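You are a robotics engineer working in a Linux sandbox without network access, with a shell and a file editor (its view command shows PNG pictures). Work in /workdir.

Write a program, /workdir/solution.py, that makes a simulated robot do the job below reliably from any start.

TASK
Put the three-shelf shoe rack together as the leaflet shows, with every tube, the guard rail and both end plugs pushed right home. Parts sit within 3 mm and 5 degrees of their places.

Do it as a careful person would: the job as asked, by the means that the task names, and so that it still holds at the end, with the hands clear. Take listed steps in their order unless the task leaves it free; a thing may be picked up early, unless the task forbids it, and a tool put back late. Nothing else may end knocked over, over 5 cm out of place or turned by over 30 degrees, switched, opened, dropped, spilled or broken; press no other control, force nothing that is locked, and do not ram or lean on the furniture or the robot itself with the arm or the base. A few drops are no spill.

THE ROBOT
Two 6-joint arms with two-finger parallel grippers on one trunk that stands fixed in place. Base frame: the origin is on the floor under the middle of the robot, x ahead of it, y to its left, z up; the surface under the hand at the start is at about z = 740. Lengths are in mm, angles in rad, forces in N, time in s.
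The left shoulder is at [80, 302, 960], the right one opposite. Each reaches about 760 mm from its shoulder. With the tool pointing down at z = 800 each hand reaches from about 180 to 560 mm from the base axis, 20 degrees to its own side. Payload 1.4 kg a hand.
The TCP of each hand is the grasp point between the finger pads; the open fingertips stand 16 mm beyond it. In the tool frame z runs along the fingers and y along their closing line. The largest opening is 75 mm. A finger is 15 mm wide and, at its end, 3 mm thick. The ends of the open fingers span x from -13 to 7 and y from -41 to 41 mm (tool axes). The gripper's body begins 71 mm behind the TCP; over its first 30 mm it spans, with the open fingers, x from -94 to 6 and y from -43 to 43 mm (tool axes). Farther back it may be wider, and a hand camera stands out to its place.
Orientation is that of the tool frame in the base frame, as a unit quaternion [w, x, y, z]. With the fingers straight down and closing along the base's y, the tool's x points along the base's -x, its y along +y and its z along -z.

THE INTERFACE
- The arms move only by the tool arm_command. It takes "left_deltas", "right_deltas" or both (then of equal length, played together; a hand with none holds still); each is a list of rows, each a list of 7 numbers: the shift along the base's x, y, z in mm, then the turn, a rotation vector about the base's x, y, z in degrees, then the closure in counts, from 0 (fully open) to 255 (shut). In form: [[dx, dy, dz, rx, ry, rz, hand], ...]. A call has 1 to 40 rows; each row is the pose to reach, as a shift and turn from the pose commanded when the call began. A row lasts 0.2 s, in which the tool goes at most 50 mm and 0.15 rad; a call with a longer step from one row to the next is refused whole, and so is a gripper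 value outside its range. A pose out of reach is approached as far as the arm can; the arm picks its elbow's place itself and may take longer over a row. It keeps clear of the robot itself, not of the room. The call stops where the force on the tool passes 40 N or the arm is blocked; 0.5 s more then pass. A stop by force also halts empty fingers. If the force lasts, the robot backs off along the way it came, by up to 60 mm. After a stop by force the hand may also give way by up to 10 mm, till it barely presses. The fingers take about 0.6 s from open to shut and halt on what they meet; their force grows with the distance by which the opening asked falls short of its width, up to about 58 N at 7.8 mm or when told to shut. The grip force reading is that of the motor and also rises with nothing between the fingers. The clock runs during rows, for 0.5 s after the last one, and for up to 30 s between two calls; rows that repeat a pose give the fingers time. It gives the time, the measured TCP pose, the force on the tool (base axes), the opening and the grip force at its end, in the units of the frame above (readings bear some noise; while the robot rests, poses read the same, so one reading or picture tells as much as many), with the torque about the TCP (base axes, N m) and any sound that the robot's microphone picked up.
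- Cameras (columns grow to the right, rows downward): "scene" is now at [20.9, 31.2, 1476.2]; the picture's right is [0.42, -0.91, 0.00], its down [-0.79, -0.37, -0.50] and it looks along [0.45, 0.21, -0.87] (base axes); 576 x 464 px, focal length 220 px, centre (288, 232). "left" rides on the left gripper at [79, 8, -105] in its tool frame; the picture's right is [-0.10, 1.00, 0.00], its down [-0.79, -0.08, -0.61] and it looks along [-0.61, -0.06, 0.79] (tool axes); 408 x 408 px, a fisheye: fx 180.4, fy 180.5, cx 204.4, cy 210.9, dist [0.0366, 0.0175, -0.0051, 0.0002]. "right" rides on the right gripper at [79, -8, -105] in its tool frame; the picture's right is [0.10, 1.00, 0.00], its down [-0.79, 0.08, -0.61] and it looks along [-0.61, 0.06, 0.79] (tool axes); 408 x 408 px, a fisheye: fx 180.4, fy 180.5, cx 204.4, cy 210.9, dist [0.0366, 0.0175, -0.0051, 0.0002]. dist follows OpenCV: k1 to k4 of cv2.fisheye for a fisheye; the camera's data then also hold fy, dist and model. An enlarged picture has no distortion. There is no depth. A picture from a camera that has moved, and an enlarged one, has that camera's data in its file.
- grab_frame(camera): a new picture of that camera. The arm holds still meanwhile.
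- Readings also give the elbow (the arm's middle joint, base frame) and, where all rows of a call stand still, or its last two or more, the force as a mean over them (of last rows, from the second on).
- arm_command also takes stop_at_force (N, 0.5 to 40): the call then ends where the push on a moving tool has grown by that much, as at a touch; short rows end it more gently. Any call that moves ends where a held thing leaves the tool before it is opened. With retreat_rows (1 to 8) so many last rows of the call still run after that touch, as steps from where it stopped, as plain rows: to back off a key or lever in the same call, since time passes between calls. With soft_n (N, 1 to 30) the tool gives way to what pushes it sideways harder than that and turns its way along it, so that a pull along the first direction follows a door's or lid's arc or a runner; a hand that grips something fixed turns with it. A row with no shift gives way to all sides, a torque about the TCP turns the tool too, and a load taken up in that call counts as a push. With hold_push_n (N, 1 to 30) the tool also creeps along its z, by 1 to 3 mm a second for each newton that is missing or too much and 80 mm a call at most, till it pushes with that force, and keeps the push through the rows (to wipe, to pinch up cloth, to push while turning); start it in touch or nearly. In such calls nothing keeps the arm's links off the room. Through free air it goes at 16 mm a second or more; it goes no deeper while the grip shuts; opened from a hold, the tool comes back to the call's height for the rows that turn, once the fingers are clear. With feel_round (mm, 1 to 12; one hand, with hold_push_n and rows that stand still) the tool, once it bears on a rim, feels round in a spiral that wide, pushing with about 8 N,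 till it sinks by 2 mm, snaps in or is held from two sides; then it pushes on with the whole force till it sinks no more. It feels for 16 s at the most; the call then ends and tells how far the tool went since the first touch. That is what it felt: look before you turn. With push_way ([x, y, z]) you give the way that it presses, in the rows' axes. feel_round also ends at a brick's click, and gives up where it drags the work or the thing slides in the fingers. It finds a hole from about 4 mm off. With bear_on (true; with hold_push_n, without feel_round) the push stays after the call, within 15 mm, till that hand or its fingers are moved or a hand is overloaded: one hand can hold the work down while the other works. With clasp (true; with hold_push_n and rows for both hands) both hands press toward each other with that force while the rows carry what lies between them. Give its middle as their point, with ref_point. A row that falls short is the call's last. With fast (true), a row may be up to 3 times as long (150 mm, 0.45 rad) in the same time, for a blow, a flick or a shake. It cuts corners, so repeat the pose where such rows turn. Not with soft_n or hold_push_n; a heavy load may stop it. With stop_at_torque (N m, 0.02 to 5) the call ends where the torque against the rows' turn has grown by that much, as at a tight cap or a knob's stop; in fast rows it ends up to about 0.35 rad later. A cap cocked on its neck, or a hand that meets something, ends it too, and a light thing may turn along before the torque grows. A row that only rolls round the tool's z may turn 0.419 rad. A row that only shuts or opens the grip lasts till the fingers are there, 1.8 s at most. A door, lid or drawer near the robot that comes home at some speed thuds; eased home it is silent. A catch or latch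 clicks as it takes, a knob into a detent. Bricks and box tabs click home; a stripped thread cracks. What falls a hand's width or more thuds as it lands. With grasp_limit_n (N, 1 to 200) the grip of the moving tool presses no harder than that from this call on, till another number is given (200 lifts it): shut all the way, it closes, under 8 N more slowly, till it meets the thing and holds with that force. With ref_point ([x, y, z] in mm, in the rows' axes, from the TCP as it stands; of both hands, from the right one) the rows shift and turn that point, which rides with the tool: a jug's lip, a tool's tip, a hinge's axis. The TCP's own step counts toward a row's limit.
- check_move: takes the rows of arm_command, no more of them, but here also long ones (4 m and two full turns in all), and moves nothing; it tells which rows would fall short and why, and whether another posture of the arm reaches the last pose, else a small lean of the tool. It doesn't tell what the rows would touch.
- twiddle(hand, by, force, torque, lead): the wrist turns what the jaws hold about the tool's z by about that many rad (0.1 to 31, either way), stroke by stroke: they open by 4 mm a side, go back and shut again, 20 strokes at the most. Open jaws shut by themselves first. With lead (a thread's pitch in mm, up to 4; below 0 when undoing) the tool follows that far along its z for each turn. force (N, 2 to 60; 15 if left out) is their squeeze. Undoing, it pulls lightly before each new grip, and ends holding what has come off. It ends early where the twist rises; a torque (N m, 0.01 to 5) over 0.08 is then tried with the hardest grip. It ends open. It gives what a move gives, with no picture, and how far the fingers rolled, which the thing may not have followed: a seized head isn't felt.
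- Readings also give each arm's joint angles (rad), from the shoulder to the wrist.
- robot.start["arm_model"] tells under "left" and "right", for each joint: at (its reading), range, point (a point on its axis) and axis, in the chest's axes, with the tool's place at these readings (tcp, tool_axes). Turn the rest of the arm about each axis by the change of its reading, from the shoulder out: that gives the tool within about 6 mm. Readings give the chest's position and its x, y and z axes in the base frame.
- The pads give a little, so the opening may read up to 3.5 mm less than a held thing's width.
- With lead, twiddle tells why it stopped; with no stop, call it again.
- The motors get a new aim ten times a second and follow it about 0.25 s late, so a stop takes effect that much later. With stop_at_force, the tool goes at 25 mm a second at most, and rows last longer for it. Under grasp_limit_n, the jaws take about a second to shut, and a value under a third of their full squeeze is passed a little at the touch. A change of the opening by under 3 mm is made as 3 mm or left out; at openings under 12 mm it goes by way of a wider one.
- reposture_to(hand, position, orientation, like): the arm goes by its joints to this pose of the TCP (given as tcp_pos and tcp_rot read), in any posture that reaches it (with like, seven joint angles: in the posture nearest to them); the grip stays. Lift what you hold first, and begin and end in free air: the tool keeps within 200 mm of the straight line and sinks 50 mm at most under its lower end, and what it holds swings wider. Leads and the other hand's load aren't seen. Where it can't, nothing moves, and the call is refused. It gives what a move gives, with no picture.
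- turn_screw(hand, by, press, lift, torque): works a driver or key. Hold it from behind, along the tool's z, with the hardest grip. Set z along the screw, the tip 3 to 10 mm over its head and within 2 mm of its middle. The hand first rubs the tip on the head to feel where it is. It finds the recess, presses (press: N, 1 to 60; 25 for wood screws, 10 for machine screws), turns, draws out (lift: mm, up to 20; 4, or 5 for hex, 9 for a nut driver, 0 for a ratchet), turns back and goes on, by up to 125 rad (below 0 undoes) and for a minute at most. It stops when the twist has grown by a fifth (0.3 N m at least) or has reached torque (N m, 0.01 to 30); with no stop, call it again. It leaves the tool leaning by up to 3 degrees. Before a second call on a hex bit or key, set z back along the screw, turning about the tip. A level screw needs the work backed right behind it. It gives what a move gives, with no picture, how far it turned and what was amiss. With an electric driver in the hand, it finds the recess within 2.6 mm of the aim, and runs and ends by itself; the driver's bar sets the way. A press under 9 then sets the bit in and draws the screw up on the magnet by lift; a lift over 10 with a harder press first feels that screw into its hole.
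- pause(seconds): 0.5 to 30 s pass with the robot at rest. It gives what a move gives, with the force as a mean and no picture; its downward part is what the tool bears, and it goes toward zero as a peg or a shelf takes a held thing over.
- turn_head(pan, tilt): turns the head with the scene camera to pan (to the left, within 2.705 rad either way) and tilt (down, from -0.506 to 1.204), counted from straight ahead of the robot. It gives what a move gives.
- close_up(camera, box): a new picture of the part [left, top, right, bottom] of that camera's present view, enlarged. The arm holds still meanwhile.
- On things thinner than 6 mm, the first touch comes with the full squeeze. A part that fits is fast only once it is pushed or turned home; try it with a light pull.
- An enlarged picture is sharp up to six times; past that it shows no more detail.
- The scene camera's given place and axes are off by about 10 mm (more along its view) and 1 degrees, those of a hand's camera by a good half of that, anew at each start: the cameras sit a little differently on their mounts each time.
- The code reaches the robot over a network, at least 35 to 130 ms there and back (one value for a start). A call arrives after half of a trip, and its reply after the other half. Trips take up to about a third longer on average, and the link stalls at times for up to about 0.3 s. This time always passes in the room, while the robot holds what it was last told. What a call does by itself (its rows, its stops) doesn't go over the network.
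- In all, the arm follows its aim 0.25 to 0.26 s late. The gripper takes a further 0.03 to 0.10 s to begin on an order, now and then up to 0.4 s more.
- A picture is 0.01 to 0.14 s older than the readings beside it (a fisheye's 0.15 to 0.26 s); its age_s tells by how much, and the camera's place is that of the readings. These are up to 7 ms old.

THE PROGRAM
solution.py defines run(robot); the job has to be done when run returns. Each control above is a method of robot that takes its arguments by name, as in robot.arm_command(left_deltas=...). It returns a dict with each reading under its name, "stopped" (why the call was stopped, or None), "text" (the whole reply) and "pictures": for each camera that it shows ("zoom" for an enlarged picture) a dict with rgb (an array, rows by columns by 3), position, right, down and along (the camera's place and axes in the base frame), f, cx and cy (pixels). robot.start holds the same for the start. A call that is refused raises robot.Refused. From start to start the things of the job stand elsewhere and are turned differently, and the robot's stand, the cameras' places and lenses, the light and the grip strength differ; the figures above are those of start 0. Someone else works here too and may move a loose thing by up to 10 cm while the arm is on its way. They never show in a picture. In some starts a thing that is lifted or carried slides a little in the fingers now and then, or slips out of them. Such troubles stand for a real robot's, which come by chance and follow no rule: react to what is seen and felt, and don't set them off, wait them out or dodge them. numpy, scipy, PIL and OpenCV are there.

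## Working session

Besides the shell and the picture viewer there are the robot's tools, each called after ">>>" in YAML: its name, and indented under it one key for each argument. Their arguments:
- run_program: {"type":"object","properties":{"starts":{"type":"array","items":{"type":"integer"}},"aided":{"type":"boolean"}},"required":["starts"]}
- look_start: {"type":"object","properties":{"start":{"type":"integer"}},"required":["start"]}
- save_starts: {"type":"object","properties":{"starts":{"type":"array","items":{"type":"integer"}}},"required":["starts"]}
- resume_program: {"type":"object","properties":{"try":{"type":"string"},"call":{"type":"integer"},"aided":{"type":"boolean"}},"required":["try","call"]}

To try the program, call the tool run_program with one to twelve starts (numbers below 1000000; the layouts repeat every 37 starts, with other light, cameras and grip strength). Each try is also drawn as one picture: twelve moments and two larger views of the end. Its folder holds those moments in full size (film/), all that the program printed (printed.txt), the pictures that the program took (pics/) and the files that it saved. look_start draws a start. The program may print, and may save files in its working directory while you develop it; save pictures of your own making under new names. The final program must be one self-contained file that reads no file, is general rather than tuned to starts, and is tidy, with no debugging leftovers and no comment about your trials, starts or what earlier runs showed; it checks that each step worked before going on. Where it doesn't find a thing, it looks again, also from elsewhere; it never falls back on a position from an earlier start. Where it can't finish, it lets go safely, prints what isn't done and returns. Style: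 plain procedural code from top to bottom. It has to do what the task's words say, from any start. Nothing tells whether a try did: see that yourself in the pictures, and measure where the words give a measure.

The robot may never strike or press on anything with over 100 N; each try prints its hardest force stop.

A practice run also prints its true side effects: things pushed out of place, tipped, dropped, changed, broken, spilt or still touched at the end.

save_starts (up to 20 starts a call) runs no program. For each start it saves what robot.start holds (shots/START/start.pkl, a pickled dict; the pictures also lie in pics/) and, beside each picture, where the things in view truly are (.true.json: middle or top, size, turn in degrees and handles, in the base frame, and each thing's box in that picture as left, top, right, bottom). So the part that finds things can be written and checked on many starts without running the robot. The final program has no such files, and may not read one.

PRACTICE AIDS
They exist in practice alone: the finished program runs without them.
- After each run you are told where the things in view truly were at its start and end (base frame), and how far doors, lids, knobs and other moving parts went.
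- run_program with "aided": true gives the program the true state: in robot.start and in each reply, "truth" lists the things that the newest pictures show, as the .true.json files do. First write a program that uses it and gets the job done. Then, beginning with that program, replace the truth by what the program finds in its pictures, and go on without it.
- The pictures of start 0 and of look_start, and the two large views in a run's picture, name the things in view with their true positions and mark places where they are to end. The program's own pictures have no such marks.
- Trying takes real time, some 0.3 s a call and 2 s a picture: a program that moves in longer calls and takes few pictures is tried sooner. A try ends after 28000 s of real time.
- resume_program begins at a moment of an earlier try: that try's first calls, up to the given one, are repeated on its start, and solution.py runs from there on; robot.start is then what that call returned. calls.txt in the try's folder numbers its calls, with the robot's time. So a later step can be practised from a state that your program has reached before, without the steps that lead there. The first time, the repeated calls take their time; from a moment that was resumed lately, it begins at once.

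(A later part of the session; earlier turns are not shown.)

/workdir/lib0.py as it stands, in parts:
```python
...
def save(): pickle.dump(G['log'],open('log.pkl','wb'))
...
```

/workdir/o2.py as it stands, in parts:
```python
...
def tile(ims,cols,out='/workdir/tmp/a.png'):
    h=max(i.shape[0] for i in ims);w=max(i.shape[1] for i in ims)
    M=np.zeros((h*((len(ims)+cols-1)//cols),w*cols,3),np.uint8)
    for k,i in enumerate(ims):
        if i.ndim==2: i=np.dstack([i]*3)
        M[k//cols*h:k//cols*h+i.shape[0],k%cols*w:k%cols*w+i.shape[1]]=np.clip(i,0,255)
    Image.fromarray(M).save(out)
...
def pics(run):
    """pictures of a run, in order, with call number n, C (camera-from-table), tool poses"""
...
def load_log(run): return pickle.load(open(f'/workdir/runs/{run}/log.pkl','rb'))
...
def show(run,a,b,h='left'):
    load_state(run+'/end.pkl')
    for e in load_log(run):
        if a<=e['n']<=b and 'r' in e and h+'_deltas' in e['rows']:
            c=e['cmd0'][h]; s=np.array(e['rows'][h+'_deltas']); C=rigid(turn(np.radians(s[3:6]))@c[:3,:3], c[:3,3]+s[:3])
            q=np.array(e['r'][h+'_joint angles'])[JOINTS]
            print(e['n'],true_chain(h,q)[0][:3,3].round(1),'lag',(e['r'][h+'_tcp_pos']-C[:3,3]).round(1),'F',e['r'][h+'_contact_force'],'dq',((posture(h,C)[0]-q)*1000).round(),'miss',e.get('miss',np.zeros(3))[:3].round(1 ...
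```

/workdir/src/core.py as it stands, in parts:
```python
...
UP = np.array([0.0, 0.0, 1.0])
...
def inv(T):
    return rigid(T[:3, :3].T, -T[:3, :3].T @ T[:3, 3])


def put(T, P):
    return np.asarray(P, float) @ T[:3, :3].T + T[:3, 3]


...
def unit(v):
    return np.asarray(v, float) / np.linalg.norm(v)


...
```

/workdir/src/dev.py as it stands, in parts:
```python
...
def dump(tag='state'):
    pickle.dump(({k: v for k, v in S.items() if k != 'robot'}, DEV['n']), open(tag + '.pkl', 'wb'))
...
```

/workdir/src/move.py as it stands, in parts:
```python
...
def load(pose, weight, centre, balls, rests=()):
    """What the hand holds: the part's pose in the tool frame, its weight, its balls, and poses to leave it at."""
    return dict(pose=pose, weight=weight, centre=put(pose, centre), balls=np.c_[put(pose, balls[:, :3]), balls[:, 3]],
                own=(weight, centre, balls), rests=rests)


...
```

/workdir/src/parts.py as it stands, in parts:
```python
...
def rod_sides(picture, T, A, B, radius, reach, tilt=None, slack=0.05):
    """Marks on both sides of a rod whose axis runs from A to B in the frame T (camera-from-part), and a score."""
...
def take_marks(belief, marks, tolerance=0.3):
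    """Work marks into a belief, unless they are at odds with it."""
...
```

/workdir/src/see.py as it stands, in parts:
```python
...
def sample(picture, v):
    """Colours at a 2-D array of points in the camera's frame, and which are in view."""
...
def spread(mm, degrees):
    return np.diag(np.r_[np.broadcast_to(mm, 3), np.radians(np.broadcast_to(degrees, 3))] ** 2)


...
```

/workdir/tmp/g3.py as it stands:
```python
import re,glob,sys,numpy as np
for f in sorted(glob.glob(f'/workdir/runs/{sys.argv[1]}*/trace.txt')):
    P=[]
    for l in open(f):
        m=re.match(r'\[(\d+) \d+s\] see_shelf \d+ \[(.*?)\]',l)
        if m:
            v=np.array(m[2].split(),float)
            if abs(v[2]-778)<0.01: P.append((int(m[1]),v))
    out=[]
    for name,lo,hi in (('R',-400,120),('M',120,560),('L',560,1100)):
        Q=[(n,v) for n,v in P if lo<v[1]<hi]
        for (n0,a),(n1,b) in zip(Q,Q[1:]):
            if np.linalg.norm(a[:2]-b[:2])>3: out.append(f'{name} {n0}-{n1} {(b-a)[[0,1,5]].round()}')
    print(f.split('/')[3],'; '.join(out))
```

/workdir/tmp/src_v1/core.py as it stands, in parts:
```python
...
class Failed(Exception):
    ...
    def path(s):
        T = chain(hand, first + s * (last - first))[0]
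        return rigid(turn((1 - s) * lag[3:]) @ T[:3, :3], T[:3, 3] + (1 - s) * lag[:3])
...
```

View /workdir/runs/044_start92/film.png

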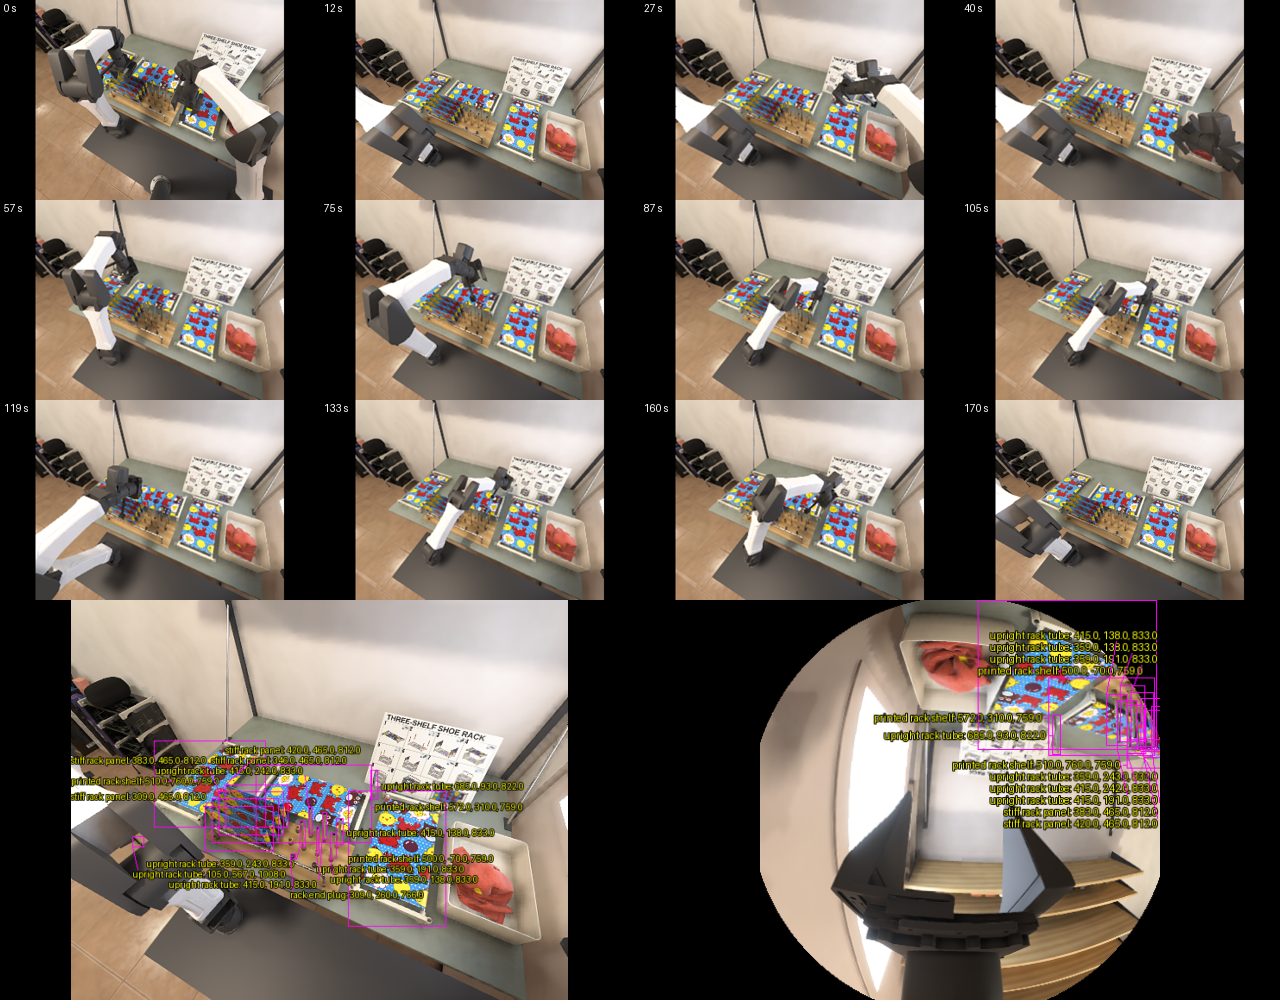

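```bash
cd /workdir && cat tmp/v1.py; cat tmp/v2.py; cat o2.py; ls runs/044_start92/pics | sed -n 25,60p | tr '\n' ' '
```

```text
exec(open('/workdir/o2.py').read())
run=sys.argv[1]; ns=[int(a) for a in sys.argv[4:]]; cols=int(sys.argv[2]); size=int(sys.argv[3])
ims=[]
for p in pics(run):
    if p['n'] in ns:
        s=size/max(p['rgb'].shape[:2]); im=cv2.resize(p['rgb'],None,fx=s,fy=s,interpolation=cv2.INTER_AREA)
        cv2.putText(im,str(p['n']),(3,14),0,0.5,(0,255,0),1); ims.append(im)
tile(ims,cols)
# v2.py run size cols n... : pictures with the prior (red) and result (green) of the nearest 'told'
exec(open('/workdir/o2.py').read())
run=sys.argv[1]; size=int(sys.argv[2]); cols=int(sys.argv[3]); ns=[int(a) for a in sys.argv[4:]]
L={e['n']:e for e in load_log(run)}; ims=[]
for p in pics(run):
    if p['n'] in ns:
        s=size/max(p['rgb'].shape[:2]); im=cv2.resize(p['rgb'],None,fx=s,fy=s,interpolation=cv2.INTER_AREA if s<1 else cv2.INTER_LINEAR)
        q=dict(p); q.update(f=p['f']*s,cx=p['cx']*s,cy=p['cy']*s,rgb=im)
        if 'fy' in q: q['fy']=p['fy']*s
        told=[t for n in range(p['n'],p['n']+2) if n in L for t in L[n].get('told',[])][:1]
        for tag,B,T in told:
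            for X,col in ((T,(255,0,0)),(B,(0,255,0))):
                if tag in('panel','wall','standing'):
                    for sl in (NEAR_SLEEVE,FAR_SLEEVE): outline(q,X@shift(*sl),0,-122,8,im,col)
                elif 'plug' in tag or tag=='cap': outline(q,X,0,-13,8,im,col); outline(q,X,-13,-25,5,im,col)
                elif tag=='there': outline(q,X,0,-60,5,im,col)
                elif 'rail' in tag or tag=='guard':
                    for e in (-1,1): outline(q,X@shift(e*HALF_LENGTH),-25,-RAIL_HEIGHT,5,im,col)
                else: outline(q,X,0,-165,5,im,col)
        cv2.putText(im,str(p['n']),(3,14),0,0.5,(0,255,0),1); ims.append(im)
tile(ims,cols)
# offline access to the program's functions
import sys,os,pickle
src=''.join(open(f'/workdir/src/{p}.py').read() for p in ['core','move','see','shelves','parts','steps'] if os.path.exists(f'/workdir/src/{p}.py'))
exec(src.replace('def run(robot)','def job(robot)')); exec(open('/workdir/src/dev.py').read())
from PIL import Image
def load_state(p):
    S.update(pickle.load(open('/workdir/runs/'+p,'rb'))[0])
    for h in ('left','right'): S[h]['lengths']=arm_lengths(S[h])
    S.setdefault('chance',np.random.default_rng(0))
def tile(ims,cols,out='/workdir/tmp/a.png'):
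    h=max(i.shape[0] for i in ims);w=max(i.shape[1] for i in ims)
    M=np.zeros((h*((len(ims)+cols-1)//cols),w*cols,3),np.uint8)
    for k,i in enumerate(ims):
        if i.ndim==2: i=np.dstack([i]*3)
        M[k//cols*h:k//cols*h+i.shape[0],k%cols*w:k%cols*w+i.shape[1]]=np.clip(i,0,255)
    Image.fromarray(M).save(out)
import json,glob
def pics(run):
    """pictures of a run, in order, with call number n, C (camera-from-table), tool poses"""
    log=pickle.load(open(f'/workdir/runs/{run}/log.pkl','rb'))
    es=[e for e in log if 'pic' in e]
    fs=sorted(glob.glob(f'/workdir/runs/{run}/pics/*.png'),key=lambda f:int(os.path.basename(f).split('_')[0]))
    fs=[f for f in fs if not os.path.basename(f).startswith('000')]
    fs=fs[len(fs)-len(es):]
    out=[]
    for e,f in zip(es,fs):
        p=dict(e['pic']);p['rgb']=np.array(Image.open(f).convert('RGB'));p['n']=e['n'];p['C']=p['from']=e.get('C');p['tool']=e.get('tool');p['file']=f;p['truth']=e.get('truth');out.append(p)
    return out
def load_log(run): return pickle.load(open(f'/workdir/runs/{run}/log.pkl','rb'))
def mark(p,P,im=None,col=(0,255,0),r=2,C=None):
    im=p['rgb'].copy() if im is None else im
    for u in pixels(p,put(p['C'] if C is None else C,np.reshape(P,(-1,3)))):
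        if np.abs(u).max()<5000: cv2.circle(im,tuple(int(round(v*16-8)) for v in u),int(r*16),col,1,cv2.LINE_AA,4)
    return im
def outline(p,T,z0,z1,r,im,col=(0,255,0),C=None):
    C=p['C'] if C is None else C
    X=C@T;e=inv(X)[:3,3];side=unit(np.cross([0,0,1],e))
    for s in (-1,1): mark(p,put(T,np.linspace([0,0,z0],[0,0,z1],14)+s*r*side),im,col,0.5,C)
    a=np.linspace(0,6.28,16)
    for z in (z0,z1): mark(p,put(T,np.c_[r*np.cos(a),r*np.sin(a),a*0+z]),im,col,0.5,C)
    return im
def show(run,a,b,h='left'):
    load_state(run+'/end.pkl')
    for e in load_log(run):
        if a<=e['n']<=b and 'r' in e and h+'_deltas' in e['rows']:
            c=e['cmd0'][h]; s=np.array(e['rows'][h+'_deltas']); C=rigid(turn(np.radians(s[3:6]))@c[:3,:3], c[:3,3]+s[:3])
            q=np.array(e['r'][h+'_joint angles'])[JOINTS]
            print(e['n'],true_chain(h,q)[0][:3,3].round(1),'lag',(e['r'][h+'_tcp_pos']-C[:3,3]).round(1),'F',e['r'][h+'_contact_force'],'dq',((posture(h,C)[0]-q)*1000).round(),'miss',e.get('miss',np.zeros(3))[:3].round(1),'gap',e['r'][h+'_finger_gap'],'q',q)
014_zoom.json 014_zoom.png 015_zoom.json 015_zoom.png 016_zoom.json 016_zoom.png 017_zoom.json 017_zoom.png 018_zoom.json 018_zoom.png 021_right.json 021_right.png 022_zoom.json 022_zoom.png 023_zoom.json 023_zoom.png 025_right.json 025_right.png 026_zoom.json 026_zoom.png 029_right.json 029_right.png 030_zoom.json 030_zoom.png 032_zoom.json 032_zoom.png 034_right.json 034_right.png 035_zoom.json 035_zoom.png 036_zoom.json 036_zoom.png 039_zoom.json 039_zoom.png 040_zoom.json 040_zoom.png 
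```

```bash
cd /workdir && python3 tmp/v2.py 044_start92 500 2 86 87 && python3 -c "
exec(open('/workdir/o2.py').read())
show('044_start92',83,97)"
```

```text
83 [ 361.7  295.6 1054.7] lag [-0.7 -0.9 -2.8] F [-0.4, 0.1, -0.6] dq [ 0.  1. -7.  0.  7.  5.] miss [-0.2  0.2 -1.3] gap 8.7 q [ 0.02 -0.52  2.24  0.47  1.59  0.01]
84 [693.7  72.2 924. ] lag [ 4.3  0.3 12.9] F [2.0, 0.9, 1.9] dq [  2.  -6.  52. -30.   1.  -4.] miss [ 4.6 -1.8 10.8] gap 8.7 q [ 0.3   1.11  0.69  0.37  1.38 -0.11]
88 [686.6  85.9 896.9] lag [ -4.7  -4.7 -11. ] F [2.5, -0.9, -0.8] dq [ -9.  -7. -19.   6.  -5.  -4.] miss [-3.4 -4.2 -4. ] gap 8.7 q [ 0.28  1.05  0.93  0.2   1.35 -0.12]
89 [689.5  93.5 894.9] lag [-1.9  0.8 -1.5] F [-2.6, -0.1, -0.2] dq [  1.   7. -16.   2.   3.  -4.] miss [-1.2  1.7 -4.1] gap 8.7 q [ 0.27  1.05  0.93  0.2   1.35 -0.12]
90 [690.5  93.5 894.4] lag [-1.7  0.3 -0.6] F [-2.3, -0.2, -0.2] dq [  1.   6. -14.   2.   0.  -3.] miss [-1.4  0.6 -3.7] gap 8.7 q [ 0.27  1.07  0.9   0.22  1.35 -0.12]
91 [691.4  92.7 897.9] lag [-0.9  0.8 -7.6] F [0.1, -0.9, 0.1] dq [  2. -18.  17. -20.   3.  -4.] miss [ 0.3 -0.1 -0.7] gap 8.7 q [ 0.27  1.06  0.9   0.22  1.36 -0.12]
92 [692.   92.8 898.5] lag [0.4 1.5 3. ] F [-0.9, -0.2, -0.7] dq [  4.  10. -14.   9.   3.   1.] miss [ 0.3  0.8 -0.2] gap 8.7 q [ 0.27  1.06  0.9   0.21  1.36 -0.12]
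93 [691.7  91.6 883.2] lag [1.6 1.4 7.8] F [0.0, 0.4, 0.6] dq [ 2. 11.  5. -7. -5. -3.] miss [ 0.9 -0.3  3.7] gap 8.7 q [ 0.27  1.07  0.95  0.14  1.36 -0.12]
94 [690.9  90.5 871.9] lag [1.9 2.  7.8] F [-0.4, 0.0, 1.1] dq [ 2. 12.  2. -9. -5. -5.] miss [0.7 0.2 3.7] gap 8.7 q [ 0.27  1.08  0.98  0.11  1.36 -0.12]
95 [691.6  91.8 872.2] lag [0.8 2.1 2. ] F [-2.6, 0.4, 0.7] dq [ 3.  7. -7.  4. -4. -3.] miss [ 0.2  0.6 -0.7] gap 8.7 q [ 0.27  1.08  0.98  0.11  1.36 -0.12]
96 [692.2  91.6 873.5] lag [1.2 2.  3.7] F [0.3, -0.3, 0.5] dq [ 3.  5.  2. -3. -4. -3.] miss [0. 0. 0.] gap 23.8 q [ 0.27  1.08  0.97  0.12  1.36 -0.12]
97 [659.4 112.7 896.2] lag [ 1.4 -0.  -1.7] F [0.7, -1.4, -0.7] dq [-1. -8.  7. -3. -9. -7.] miss [1.8 0.8 2.4] gap 23.8 q [ 0.25  0.87  1.28  0.02  1.35 -0.13]
```

View /workdir/tmp/a.png

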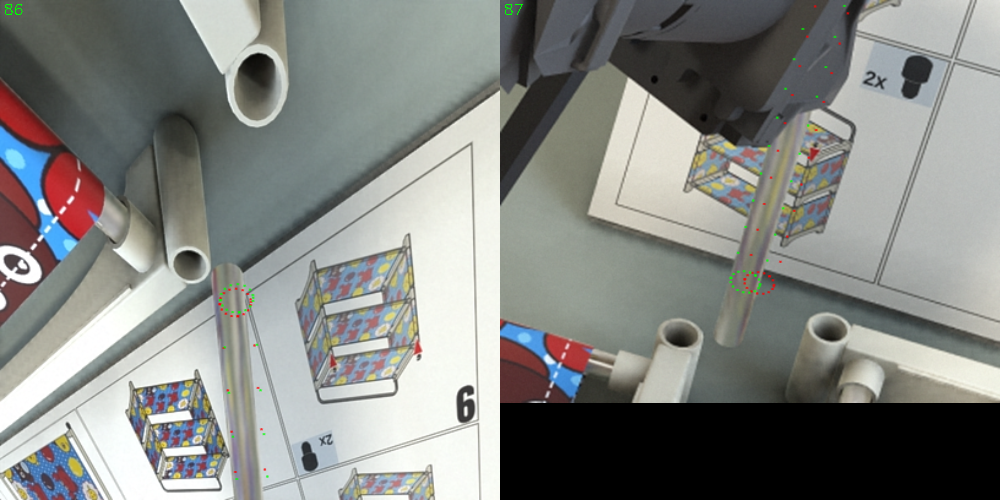

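```bash
cd /workdir && grep -v "missed by" runs/044_start91/trace.txt | awk -F'[][ ]' '$2>=222 && $2<=275' | cut -c1-250; echo; grep -v "missed by" runs/044_start91/trace.txt | awk -F'[][ ]' '$2>=428 && $2<=470' | cut -c1-200
```

```text
[222 331s] see_shelf 97 [519.58 754.93 778.    -0.     0.    -1.88]
[222 331s] shelf grip [-211.4   -30.     -7.     -1.86    1.86    0.6 ] 54.00 0.95
[225 337s] see_shelf 84 [519.56 754.93 778.    -0.     0.    -1.87]
[231 347s]   ! arm_command stopped in row 8 (left hand): the held thing left the tool; the commanded pose is now the measured one ['stopped in row 8 (left hand): the held thing left the tool; the commanded pose is now the measured one']
[231 347s] MISHAP a part slipped out of the left hand
[238 358s] see_shelf 90 [566.89 285.28 778.    -0.     0.   -90.22]
[239 358s] search 0.92 [473. -73.] 0.00
[239 358s] search 0.88 [569. 287.] -90.00
[239 358s] search 0.85 [517. 759.] 0.00
[240 358s] see_shelf 129 [474.08 -71.81 778.    -0.     0.     0.46]
[241 358s] see_shelf 101 [517.89 760.62 778.    -0.     0.    -1.58]
[242 358s] post scene mouth 1.00 s0|scene sides 0.9 s1 turn [0.08 0.09 0.  ] moved [ 0.17 -0.05  0.  ] sd [0.3 0.3 0. ]
[243 358s] post scene mouth 1.00 s0|scene sides 0.9 s12 turn [-0.05 -0.03 -0.  ] moved [-0.45 -0.4  -0.  ] sd [0.4 0.3 0. ]
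[244 358s] post scene mouth 0.99 s0|scene sides 1.4 s6 turn [0.1  0.01 0.  ] moved [ 0.58 -0.35  0.  ] sd [0.4 0.2 0. ]
[245 358s] post scene mouth 1.00 s0|scene sides 0.9 s1 turn [ 0.05  0.   -0.  ] moved [0.3  0.12 0.  ] sd [0.4 0.2 0. ]
[249 358s] tubes [1.28 1.27 1.25 1.25 0.95 0.91]
[249 358s] panels [2.36 2.23 0.32]
[250 358s] see_shelf 98 [517.84 760.59 778.    -0.     0.    -1.58]
[250 358s] shelf grip [-211.4   -30.     -7.     -1.83    1.83    0.65] 51.00 0.96
[253 368s] see_shelf 87 [517.83 760.6  778.    -0.     0.    -1.58]
[262 382s] see_shelf 91 [518.83 763.49 837.27  -0.02  -0.2   -1.31]
[262 382s] held shelf [ 0.87  1.78 -1.73 -0.16  0.    0.07]
[265 392s] see_shelf 97 [566.41 287.38 997.56  -0.03   0.36 -90.17]
[265 392s] held shelf [-1.74  0.24  1.57  0.01  0.12  0.34]
[265 392s] shelf misses [-0.67 -0.67 -0.28 -0.29  1.99  2.21  1.99  2.21 29.82 28.84 28.28 27.3 ]
[267 395s] see_shelf 91 [567.54 283.22 966.69  -0.27  -0.03 -89.96]
[267 395s] held shelf [ 0.17  0.04 -0.2  -0.06 -0.06  0.03]
[267 395s] shelf misses [-0.33 -0.33  1.62  1.63 -2.58 -1.53 -2.59 -1.53 -2.71 -3.33 -1.29 -1.92]
[269 397s] see_shelf 97 [566.11 283.41 965.17  -0.04   0.26 -90.36]
[269 397s] held shelf [ 0.52 -0.33  0.02 -0.03  0.07 -0.13]
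[269 397s] shelf misses [-0.29 -0.3  -1.27 -1.27 -1.62 -2.14 -1.61 -2.14 -2.93 -3.7  -3.97 -4.75]
[271 399s] see_shelf 92 [567.42 284.   969.1    0.25   0.11 -90.27]
[271 399s] held shelf [ 0.15  0.09  0.    0.01 -0.03  0.03]
[271 399s] shelf misses [ 0.69  0.69  0.38  0.38 -1.2  -1.37 -1.2  -1.37  0.76  1.13 -0.94 -0.57]
[274 404s] see_shelf 95 [566.75 286.55 945.07  -0.1   -0.01 -90.28]
[274 404s] held shelf [-0.05  0.28  1.4  -0.09 -0.19  0.11]
[274 404s] shelf down [ 0.07  0.07 -0.34 -0.34  1.38  1.16  1.38  1.16 -0.09 -0.3   0.44  0.23]

[428 656s] see_shelf 121 [474.03 -71.86 778.    -0.     0.     0.46]
[428 656s] meeting [-211.4   72.    -7. ] [-211.4  -70.    -7. ] [320.   0. 920.] -93.00 0.48
[431 680s] see_shelf 50 [474.02 -71.85 778.    -0.     0.     0.44]
[441 695s] see_shelf 57 [474.42 -72.57 837.42   0.11   0.13   0.4 ]
[441 695s] held shelf [ 0.43 -0.36 -1.8   0.02  0.27 -0.  ]
[441 695s] MISHAP the right arm finds no free way
[449 710s] see_shelf 94 [568.17 286.08 945.    -0.     0.   -90.38]
[450 710s] search 0.92 [473. -69.] 0.00
[450 710s] search 0.49 [565. 287.] -90.00
[451 710s] see_shelf 127 [474.33 -69.33 778.    -0.     0.     0.74]
[452 710s] post scene mouth 1.00 s0|scene sides 1.1 s0 turn [-0.02 -0.02  0.  ] moved [0.27 0.47 0.  ] sd [0.4 0.4 0. ]
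[453 710s] post scene mouth 1.00 s0|scene sides 1.1 s4 turn [-0. -0.  0.] moved [-0.46 -0.09 -0.  ] sd [0.5 0.4 0. ]
[454 710s] post scene mouth 1.00 s0|scene sides 1.3 s0 turn [0.05 0.   0.  ] moved [ 0.1  -0.66 -0.  ] sd [0.4 0.2 0. ]
[455 710s] post scene mouth 1.00 s0|scene sides 1.2 s5 turn [0.18 0.01 0.  ] moved [-0.72 -0.85 -0.  ] sd [0.5 0.2 0. ]
[459 710s] tubes [0.91 0.9 ]
[459 710s] panels []
[460 710s] see_shelf 119 [474.27 -69.33 778.    -0.     0.     0.74]
[460 710s] meeting [-211.4   72.    -7. ] [-211.4  -70.    -7. ] [320.   0. 920.] -93.00 0.48
[463 737s] see_shelf 46 [474.24 -69.34 778.     0.     0.     0.74]
```

```bash
cd /workdir && grep -v "missed by" runs/044_start79/trace.txt | awk -F'[][ ]' '$2>=495 && $2<=535' | cut -c1-250; echo; grep -v "missed by" runs/044_start89/trace.txt | awk -F'[][ ]' '$2>=335 && $2<=380' | cut -c1-330
```

```text
[498 761s] see_shelf 88 [ 581.14  294.35 1111.93   -0.28    0.19  -90.3 ]
[498 761s] shelf sits [-0.82 -0.83 -0.74 -0.75  0.25  0.29  0.25  0.29  0.3  -0.89  0.75 -0.43]
[498 761s] CHECK top_shelf at call 498 real 1242
[499 761s] see_shelf 87 [ 581.1   294.33 1112.     -0.     -0.    -90.28]
[501 761s] rail stands scene sides 0.9 s28 NO|scene sides 1.4 s33 NO|scene sides 1.6 s36 NO|scene sides 1.9 s21 NO turn [0. 0. 0.] moved [0. 0. 0.] sd [12.  3.  1.]
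[501 761s] MISHAP the rail is not to be seen
[502 761s] see_shelf 87 [ 581.1   294.32 1112.     -0.     -0.    -90.28]
[506 761s] bar 1.59 [263.02 330.28 828.5    0.     0.     1.57]
[507 761s] see_shelf 87 [ 581.09  294.32 1112.     -0.     -0.    -90.27]
[509 761s] rail stands scene sides 1.7 s36 NO|scene sides 1.6 s22 NO|scene sides 1.6 s22 NO|scene sides 1.6 s2 turn [ 0.05 -0.    0.22] moved [0.54 5.6  0.02] sd [1.1 2.6 1. ]
[509 761s] rail grips [0.   0.   0.   1.75 0.   0.  ] 1.00 [-125.    0.    0.] 50.00 0.76
[509 761s] meeting [-125.    0.    0.] [0. 0. 0.] [340.   0. 980.] 80.00 0.97
[513 770s] rail stands scene sides 1.7 s34 NO|scene sides 2.0 s15|scene sides 1.8 s13|scene sides 2.1 s11 turn [ 1.54 -0.   -2.77] moved [ 7.93 -1.64 -0.03] sd [0.4 0.4 1. ]
[513 770s] MISHAP a part is no longer where it was
[517 779s] see_shelf 87 [ 581.1   294.33 1112.     -0.     -0.    -90.27]
[521 779s] bar 1.59 [263.02 330.28 828.5    0.     0.     1.57]
[522 779s] see_shelf 87 [ 581.1   294.32 1112.     -0.     -0.    -90.28]
[524 779s] rail stands scene sides 1.7 s35 NO|scene sides 1.6 s18|scene sides 1.6 s11|scene sides 1.5 s3 turn [ 1.15 -0.01 -2.49] moved [8.15 3.94 0.  ] sd [0.4 0.3 1. ]
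[524 779s] rail grips [0.   0.   0.   1.75 0.   0.  ] 1.00 [-125.    0.    0.] 50.00 0.76
[524 779s] meeting [-125.    0.    0.] [0. 0. 0.] [340.   0. 980.] 80.00 0.97
[528 787s] rail stands scene sides 1.6 s4|scene sides 1.9 s1|scene sides 1.8 s1|scene sides 1.6 s2 turn [0.45 0.03 0.04] moved [-0.01  0.04 -0.73] sd [0.3 0.3 0.9]

[335 537s] standing scene mouth 0.86 s0|scene mouth 0.74 s0|scene sides 2.1 s3 turn [-0.32 -0.01 -0.  ] moved [-0.2   0.08  0.04] sd [0.4 0.3 0.5]
[338 544s] there left sides 2.2 s2|left end 3.9 s0 turn [ 0.5  -0.55 -0.  ] moved [ 0.66  0.35 -0.06] sd [1.3 0.5 0.3]
[345 557s] show panel [ -3.89 -29.53   0.     0.     0.    -0.26] 0.95
[348 568s] panel left sides 2.3 s1|left end 3.9 s0|scene sides 1.7 s3|scene end 3.7 s0|edge 0.51 -17.0 s2 turn [0.56 0.42 4.42] moved [1.18 1.55 0.32] sd [1.6 0.7 1.5] moved [ 5.09 18.69 -1.4 ] sd [1.6 1.  3. ]
[351 570s] panel sight 1.00 [1.   0.17 0.  ]|left sides 1.8 s15|left end 3.5 s0|scene sides 2.2 s2|scene end 3.5 s0 turn [ 0.03 -0.31 -0.01] moved [ 1.82 -0.22 -1.36] sd [1.2 0.3 1. ] moved [ 1.82 -0.27 -0.12] sd [ 1.2 12.6  3.6]
[353 573s] panel above [0.02 0.14 1.27] [ 0.79 -0.36  9.02]
[354 574s] panel down 6 [-1.95 -2.02 -3.45] [-0.27 -2.48  3.58]
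[355 577s] panel down 25 [  5.36  -3.66 -10.16] [ 6.94 -3.34 -0.44]
[356 580s] show panel [ -3.89 -29.53   0.     0.     0.    -0.26] 0.95
[359 582s] panel left sides 2.4 s0|left end 4.1 s0|scene sides 2.0 s1|scene end 3.8 s0|edge 0.49 -0.5 s0 turn [0.04 0.67 0.12] moved [-1.96  0.31 -0.03] sd [1.5 0.6 1.4] moved [-1.82  0.81 -2.7 ] sd [1.5 1.  2.8]
[362 584s] panel sight 1.00 [-0.49 -0.52  0.  ]|left sides 1.8 s1|left end 4.0 s0|scene sides 2.3 s1|scene end 3.5 s4 turn [-0.25 -0.16 -0.01] moved [ 0.8  -0.64  0.5 ] sd [1.2 0.3 0.9] moved [ 0.81 -0.66  1.12] sd [ 1.2 12.6  3.4]
[363 586s] panel above [-0.35  0.37 -0.57] [ 1.16 -0.7  10.57]
[364 588s] panel down 6 [-1.47  0.05 -4.73] [0.21 0.07 2.34]
[365 591s] panel down 25 [  4.51  -4.65 -11.85] [ 6.06 -5.45 -1.66]
[366 593s] show panel [ -3.89 -29.53   0.     0.     0.    -0.26] 0.95
[369 595s] panel left sides 2.4 s0|left end 4.0 s0|scene sides 2.0 s1|scene end 4.0 s0|edge 0.49 -0.5 s0 turn [0.1  0.15 0.18] moved [-0.49  1.11  0.69] sd [1.5 0.6 1.4] moved [-0.3   1.82  0.12] sd [1.5 1.  2.8]
[372 597s] panel sight 1.00 [ 0.75 -0.61  0.  ]|left sides 1.9 s6|left end 3.7 s0|scene sides 2.2 s2|scene end 3.4 s1 turn [-0.09 -0.29  0.03] moved [ 1.99 -0.67 -1.66] sd [1.2 0.4 1. ] moved [ 2.   -0.55 -0.52] sd [ 1.2 12.6  3.6]
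[374 600s] panel above [ 0.34 -0.12 -0.7 ] [ 0.44  0.52 12.01]
[375 602s] panel down 6 [-1.26 -2.8  -5.16] [ 0.36 -4.39  2.91]
[376 605s] panel down 25 [  7.47  -4.42 -12.72] [ 9.04 -5.04 -2.86]
[377 607s] MISHAP a panel does not go over its tubes
[378 609s] MISHAP the right hand cannot reach [ 198. -301. 1129.]
[379 610s] MISHAP the right hand cannot reach [ 198. -301. 1129.]
[380 611s] MISHAP the right hand cannot reach [ 198. -301. 1129.]
```

```bash
cd /workdir && python3 tmp/v2.py 044_start89 420 3 347 348 350 351 358 359
```

```text
(no output)
```

View /workdir/tmp/a.png

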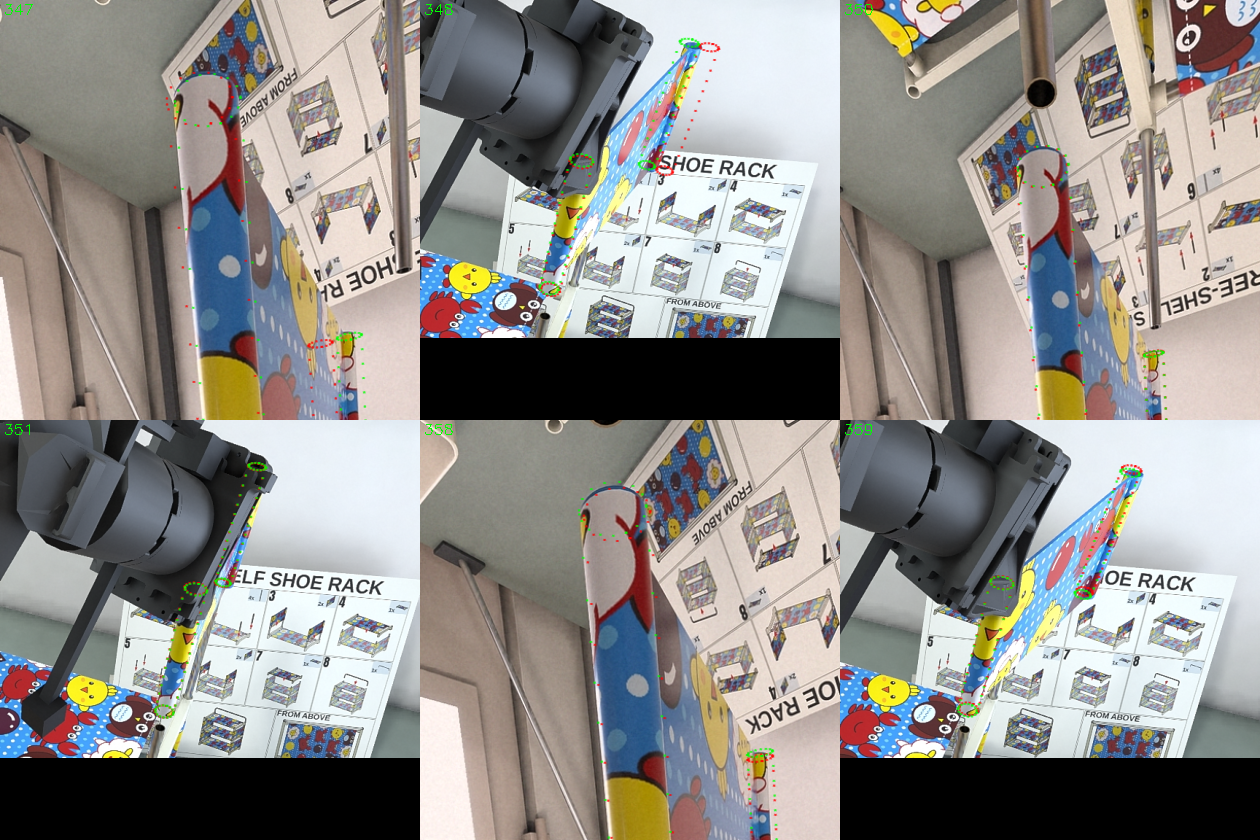

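```bash
cd /workdir && cat tmp/g1.py; python3 tmp/g1.py 044 7 | cut -c1-260; python3 tmp/g3.py 044 | cut -c1-200; echo; python3 tmp/g1.py 043 9 | cut -c1-230 | grep -v "start46.*panel"; python3 tmp/g1.py 04[012] 9 | cut -c1-230
```

```text
import re,glob,sys,numpy as np
for f in sorted(glob.glob(f'/workdir/runs/{sys.argv[1]}*/trace.txt')):
    out=[]
    for l in open(f):
        m=re.match(r'\[(\d+) \d+s\] (tube|held plug|held rail|there|standing|plug|rail stands) .*?turn \[(.*?)\] moved \[(.*?)\]',l)
        if m:
            t=np.array(m[3].split(),float); v=np.array(m[4].split(),float)
            if np.linalg.norm(v)>float(sys.argv[2]) or np.abs(t).max()>3: out.append(f'{m[1]} {m[2]} {v.round(0)} {t.round(0)}')
        m=re.match(r'\[(\d+) \d+s\] held shelf \[(.*?)\]',l)
        if m:
            v=np.array(m[2].split(),float)
            if np.linalg.norm(v[:3])>12 or np.abs(v[3:]).max()>3: out.append(f'{m[1]} shelf {v.round(0)}')
    print(f.split('/')[3],'; '.join(out))
044_start75 
044_start76 430 shelf [-1.  0. -5.  4. -0. -0.]; 442 shelf [-0. -1. -6. -5.  1. -0.]
044_start79 216 tube [  0.   6. -11.] [ 0. -2.  0.]; 513 rail stands [ 8. -2. -0.] [ 2. -0. -3.]; 524 rail stands [8. 4. 0.] [ 1. -0. -2.]
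044_start81 89 tube [-7.  4.  2.] [ 0.  2. -0.]; 482 shelf [-0.  1. -5. -4.  0.  0.]; 510 held rail [-4. -4.  6.] [ 2.  4. -0.]
044_start83 446 rail stands [12.  1.  0.] [ 1. -0. -1.]
044_start86 435 shelf [-3. -1. -5.  4. -0. -0.]
044_start87 431 shelf [ 1.  0. -7. -4.  1. -0.]
044_start88 
044_start89 
044_start91 518 held rail [-2.  1.  1.] [3. 1. 0.]
044_start92 87 tube [-5.  4.  4.] [0. 2. 0.]
044_start93 
044_start75 M 64-74 [-21. -29.   1.]
044_start76 M 65-76 [-26. -51.  -1.]
044_start79 M 124-139 [-20. -50.  -2.]
044_start81 M 65-77 [-24. -45.  -0.]; M 87-96 [ 2. -2.  0.]
044_start83 M 64-76 [-17. -28.   3.]
044_start86 M 65-79 [-33. -65.  -2.]
044_start87 M 64-74 [-43. -44.   3.]
044_start88 M 66-79 [-31. -50.  -1.]
044_start89 M 65-75 [-24. -55.  -2.]
044_start91 M 64-74 [-34. -57.   2.]; L 225-241 [-2.  6.  0.]
044_start92 M 64-75 [-26. -47.   2.]; M 85-108 [0. 9. 1.]
044_start93 M 64-74 [-38. -42.  -1.]

043_start37 
043_start38 
043_start39 93 tube [ 4. -2. -9.] [-0. -1. -0.]; 237 shelf [  2.  -2. -14.  -1.   1.  -1.]; 494 held rail [ 5.  1. -2.] [-4. -0.  0.]; 529 held rail [1. 1. 0.] [-4.  0. -1.]; 562 held rail [11.  2. -3.] [-3. -0.  1.]
043_start40 
043_start41 490 held rail [ 5. -3.  4.] [-3.  1.  0.]; 493 held rail [11. -2.  3.] [-5.  1.  1.]; 499 held rail [13. -3.  1.] [-5.  1.  1.]; 507 held rail [ 4. -4.  2.] [-4.  1. -1.]; 510 held rail [ 5. -4.  2.] [-4.  1. -1.]; 513
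043_start43 151 tube [  1.   5. -10.] [-0. -1. -0.]; 439 held rail [-4.  2. -1.] [ 4. -0.  0.]
043_start44 
043_start46 
043_start47 441 rail stands [13.  1.  0.] [ 0. -0. -0.]
043_start48 149 tube [  1.   5. -12.] [0. 0. 0.]
043_start49 
043_start53 
040_start1 
041_start39 249 there [-1. -9.  5.] [0. 0. 0.]; 259 tube [-3. 11. -1.] [1. 3. 0.]; 314 tube [-14.  -0.  -4.] [2. 2. 0.]; 403 there [-1.  2. -9.] [ 0. -0.  0.]
041_start42 404 shelf [  1.  17. -15.  -0.   4.   4.]
041_start49 
041_start53 
042_start49 
```

```bash
cd /workdir && grep -A4 "^\[216 " runs/044_start79/trace.txt | cut -c1-260; grep -A5 "^\[151 " runs/043_start43/trace.txt | cut -c1-260;  grep -A5 "^\[149 " runs/043_start48/trace.txt | cut -c1-260; grep -A5 "^\[93 " runs/043_start39/trace.txt | cut -c1-260; python3 tmp/v2.py 044_start79 400 2 215 216; cp tmp/a.png tmp/b.png;  python3 tmp/v2.py 043_start43 400 2 150 151; python3 -c "
from PIL import Image; import numpy as np
a,b=[np.array(Image.open(f'/workdir/tmp/{n}.png')) for n in 'ab']
h=max(a.shape[0],b.shape[0]); f=lambda x: np.pad(x,((0,h-x.shape[0]),(0,0),(0,0)))
Image.fromarray(np.hstack([f(b),f(a)])).save('/workdir/tmp/a.png')"
```

```text
[216 258s] tube sight 0.85 [2.52 0.   0.  ]|left sides 1.8 s22 NO|left end 2.4 s0|scene sides 1.5 s7 turn [ 0.11  0.68 -0.  ] moved [ 0.16 -3.03 -0.55] sd [1.8 1.7 2.5]
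[216 258s] tube left sides 1.9 s10|left end 1.9 s4|scene sides 1.5 s29 NO turn [ 0.03 -1.58  0.03] moved [  0.42   6.15 -11.04] sd [4.2 1.1 5.8]
[222 268s] insert [1.76 0.16 0.98] [  1.12   0.4  -11.76]
[223 269s]   deeper [  1.72   0.77 -17.89]
[228 278s] see_shelf 91 [580.13 293.62 778.    -0.     0.   -89.82]
[229 278s] post scene mouth 1.00 s0|scene sides 1.6 s3 turn [-0.02 -0.03  0.  ] moved [ 0.16 -0.01  0.  ] sd [0.3 0.3 0. ]
[151 228s] tube sight 0.85 [ 1.7  -0.66  0.  ]|left sides 1.8 s12|left end 2.6 s2|scene sides 1.5 s33 NO turn [0.23 0.65 0.01] moved [ 0.17 -1.84 -1.81] sd [2.4 0.6 2.8]
[151 228s] tube left sides 2.1 s15|left end 2.2 s2|scene sides 1.4 s34 NO turn [-0.19 -0.81 -0.  ] moved [ 0.85  5.02 -9.89] sd [4.3 0.9 5.6]
[151 228s]    TRUE held tube [0.52 0.3  1.17] tilt 2 believed 0.76
[155 236s] insert [-0.36  0.13 -1.43] [  0.28   0.2  -13.64]
[156 238s]   deeper [  0.11   0.27 -18.69]
[161 246s] see_shelf 92 [582.85 301.87 778.    -0.    -0.   -89.77]
[162 246s] post scene mouth 1.00 s0|scene sides 1.4 s4 turn [0.08 0.09 0.  ] moved [-0.17  0.18  0.  ] sd [0.3 0.3 0. ]
[163 246s] post scene mouth 1.00 s0|scene sides 1.2 s17 turn [0.04 0.03 0.  ] moved [-0.52 -0.62 -0.  ] sd [0.4 0.3 0. ]
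[149 222s] tube sight 0.90 [ 2.12 -0.72  0.  ]|left sides 2.1 s4|left end 2.2 s4|scene sides 1.3 s24 NO turn [ 0.07  0.63 -0.  ] moved [ 0.14 -1.32 -2.77] sd [1.8 0.6 2.8]
[149 222s] tube left sides 2.1 s1|left end 2.0 s5|scene sides 1.3 s32 NO turn [0.04 0.07 0.  ] moved [  0.97   4.75 -12.01] sd [3.4 0.8 5.5]
[149 222s]    TRUE held tube [-0.41 -0.54  2.38] tilt 2 believed 0.50
[153 230s] insert [-0.09  0.16 -1.2 ] [  0.52   0.83 -11.25]
[154 232s]   deeper [  0.5    0.15 -19.5 ]
[159 240s] see_shelf 91 [575.54 298.41 778.    -0.    -0.   -90.49]
[160 240s] post scene mouth 1.00 s0|scene sides 1.2 s2 turn [-0.1  -0.11 -0.  ] moved [-0.8 -0.3 -0. ] sd [0.3 0.3 0. ]
[161 240s] post scene mouth 1.00 s0|scene sides 1.1 s18 turn [-0.11 -0.08  0.  ] moved [-0.43  0.69  0.  ] sd [0.4 0.3 0. ]
[93 135s] tube sight 0.89 [-1.18 -0.77  0.  ]|left sides 1.4 s1|left end 3.3 s2|scene sides 1.3 s34 NO|scene end 1.7 s4 turn [-0.2   0.41 -0.05] moved [-0.    0.96 -3.95] sd [2.2 0.5 2.3]
[93 135s] tube left sides 1.4 s0|left end 3.4 s1|scene sides 1.2 s42 NO|scene end 1.0 s2 turn [-0.31 -0.52 -0.04] moved [ 3.98 -1.68 -9.22] sd [3.1 0.5 3. ]
[93 135s]    TRUE held tube [-1.18 -0.8   2.08] tilt 2 believed 0.49
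[95 139s]   missed by left [-1.04 -0.21 -5.83] [-0.09  0.07  0.07]
[99 146s] insert [-1.07 -0.3  -2.28] [  2.62  -0.39 -11.09]
[100 148s]   deeper [  3.35  -1.14 -19.48]
[103 152s] plan tube 0 2 (32, 60) 0.93
[106 156s] there left sides 1.7 s2|left end 4.0 s0 turn [-0.32 -0.26 -0.  ] moved [ 0.04  0.36 -0.78] sd [1.2 0.4 0.8]
```

View /workdir/tmp/a.png

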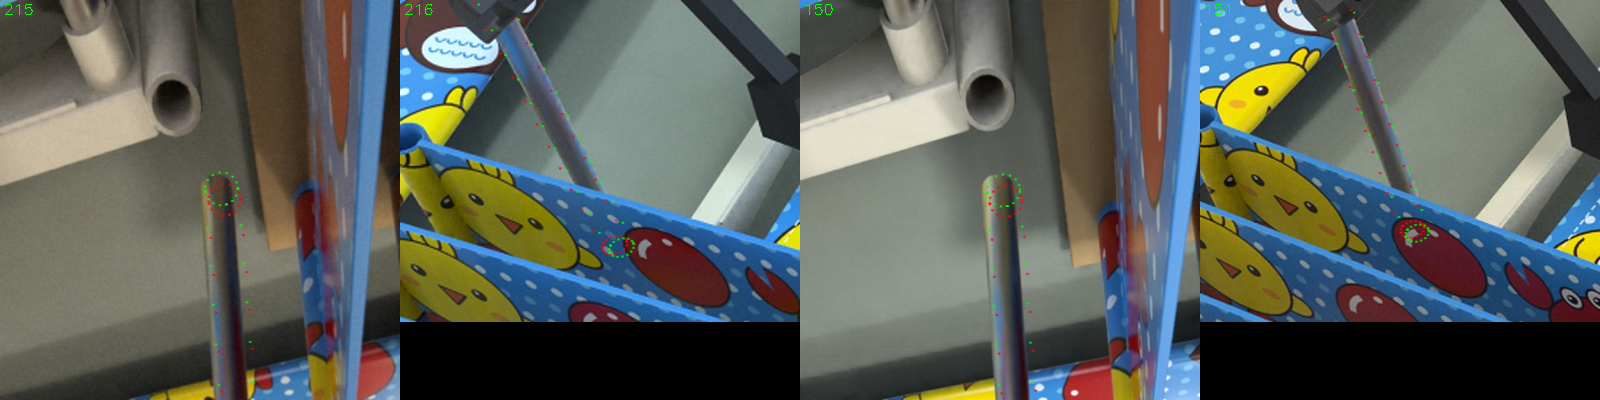

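```bash
cd /workdir && cat > tmp/h1.py <<'E'
# collect all held-tube measurements: (run, n, near pic, far pic, prior T, result T)
exec(open('/workdir/o2.py').read())
cases=[]
for d in sorted(glob.glob('/workdir/runs/04[1-9]_*')):
    run=os.path.basename(d)
    try: L=load_log(run)
    except Exception: continue
    want={e['n']:e for e in L if any(t[0]=='tube' for t in e.get('told',[]))}
    if not want: continue
    P={p['n']:p for p in pics(run) if p['n'] in want or p['n']+1 in want}
    for n,e in want.items():
        t=[t for t in e['told'] if t[0]=='tube'][0]
        near,far=P.get(n-1),P.get(n)
        if near is None or far is None or near['eye']!='left': continue
        cases.append(dict(run=run,n=n,near=near,far=far,prior=t[2],result=t[1]))
pickle.dump(cases,open('/workdir/tmp/tubecases.pkl','wb')); print(len(cases))
E
python3 tmp/h1.py; cat > tmp/h2.py <<'E'
exec(open('/workdir/o2.py').read())
cases=pickle.load(open('/workdir/tmp/tubecases.pkl','rb'))
sel=[c for c in cases if c['run']=='044_start92']+cases[5::9][:23]
ims=[]
for c in sel:
  for key in ('near','far'):
    p=c[key]; T=p['from']@c['result']
    marks,score=rod_sides(p,T,[0,0,-155],[0,0,-112],5,6,2)
    b=dict(T=c['result'],cov=spread(5,2))
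    if marks: take_marks(b,marks,1.0)
    T=p['from']@b['T']; e=inv(T)[:3,3]; side=unit(np.cross(UP,e))
    P=np.linspace([0,0,-115],[0,0,-205],270)[:,None]+np.linspace(-9,9,32)[:,None]*side
    col,ins=sample(p,put(T,P)); ims.append(np.pad(col*ins[...,None],((0,4),(0,2),(0,0))))
tile(ims[0::2]+ims[1::2],24)
im=Image.open('/workdir/tmp/a.png'); im.resize((int(im.width*1.7),int(im.height*1.5))).save('/workdir/tmp/a.png')
E
python3 tmp/h2.py
```

```text
218
```

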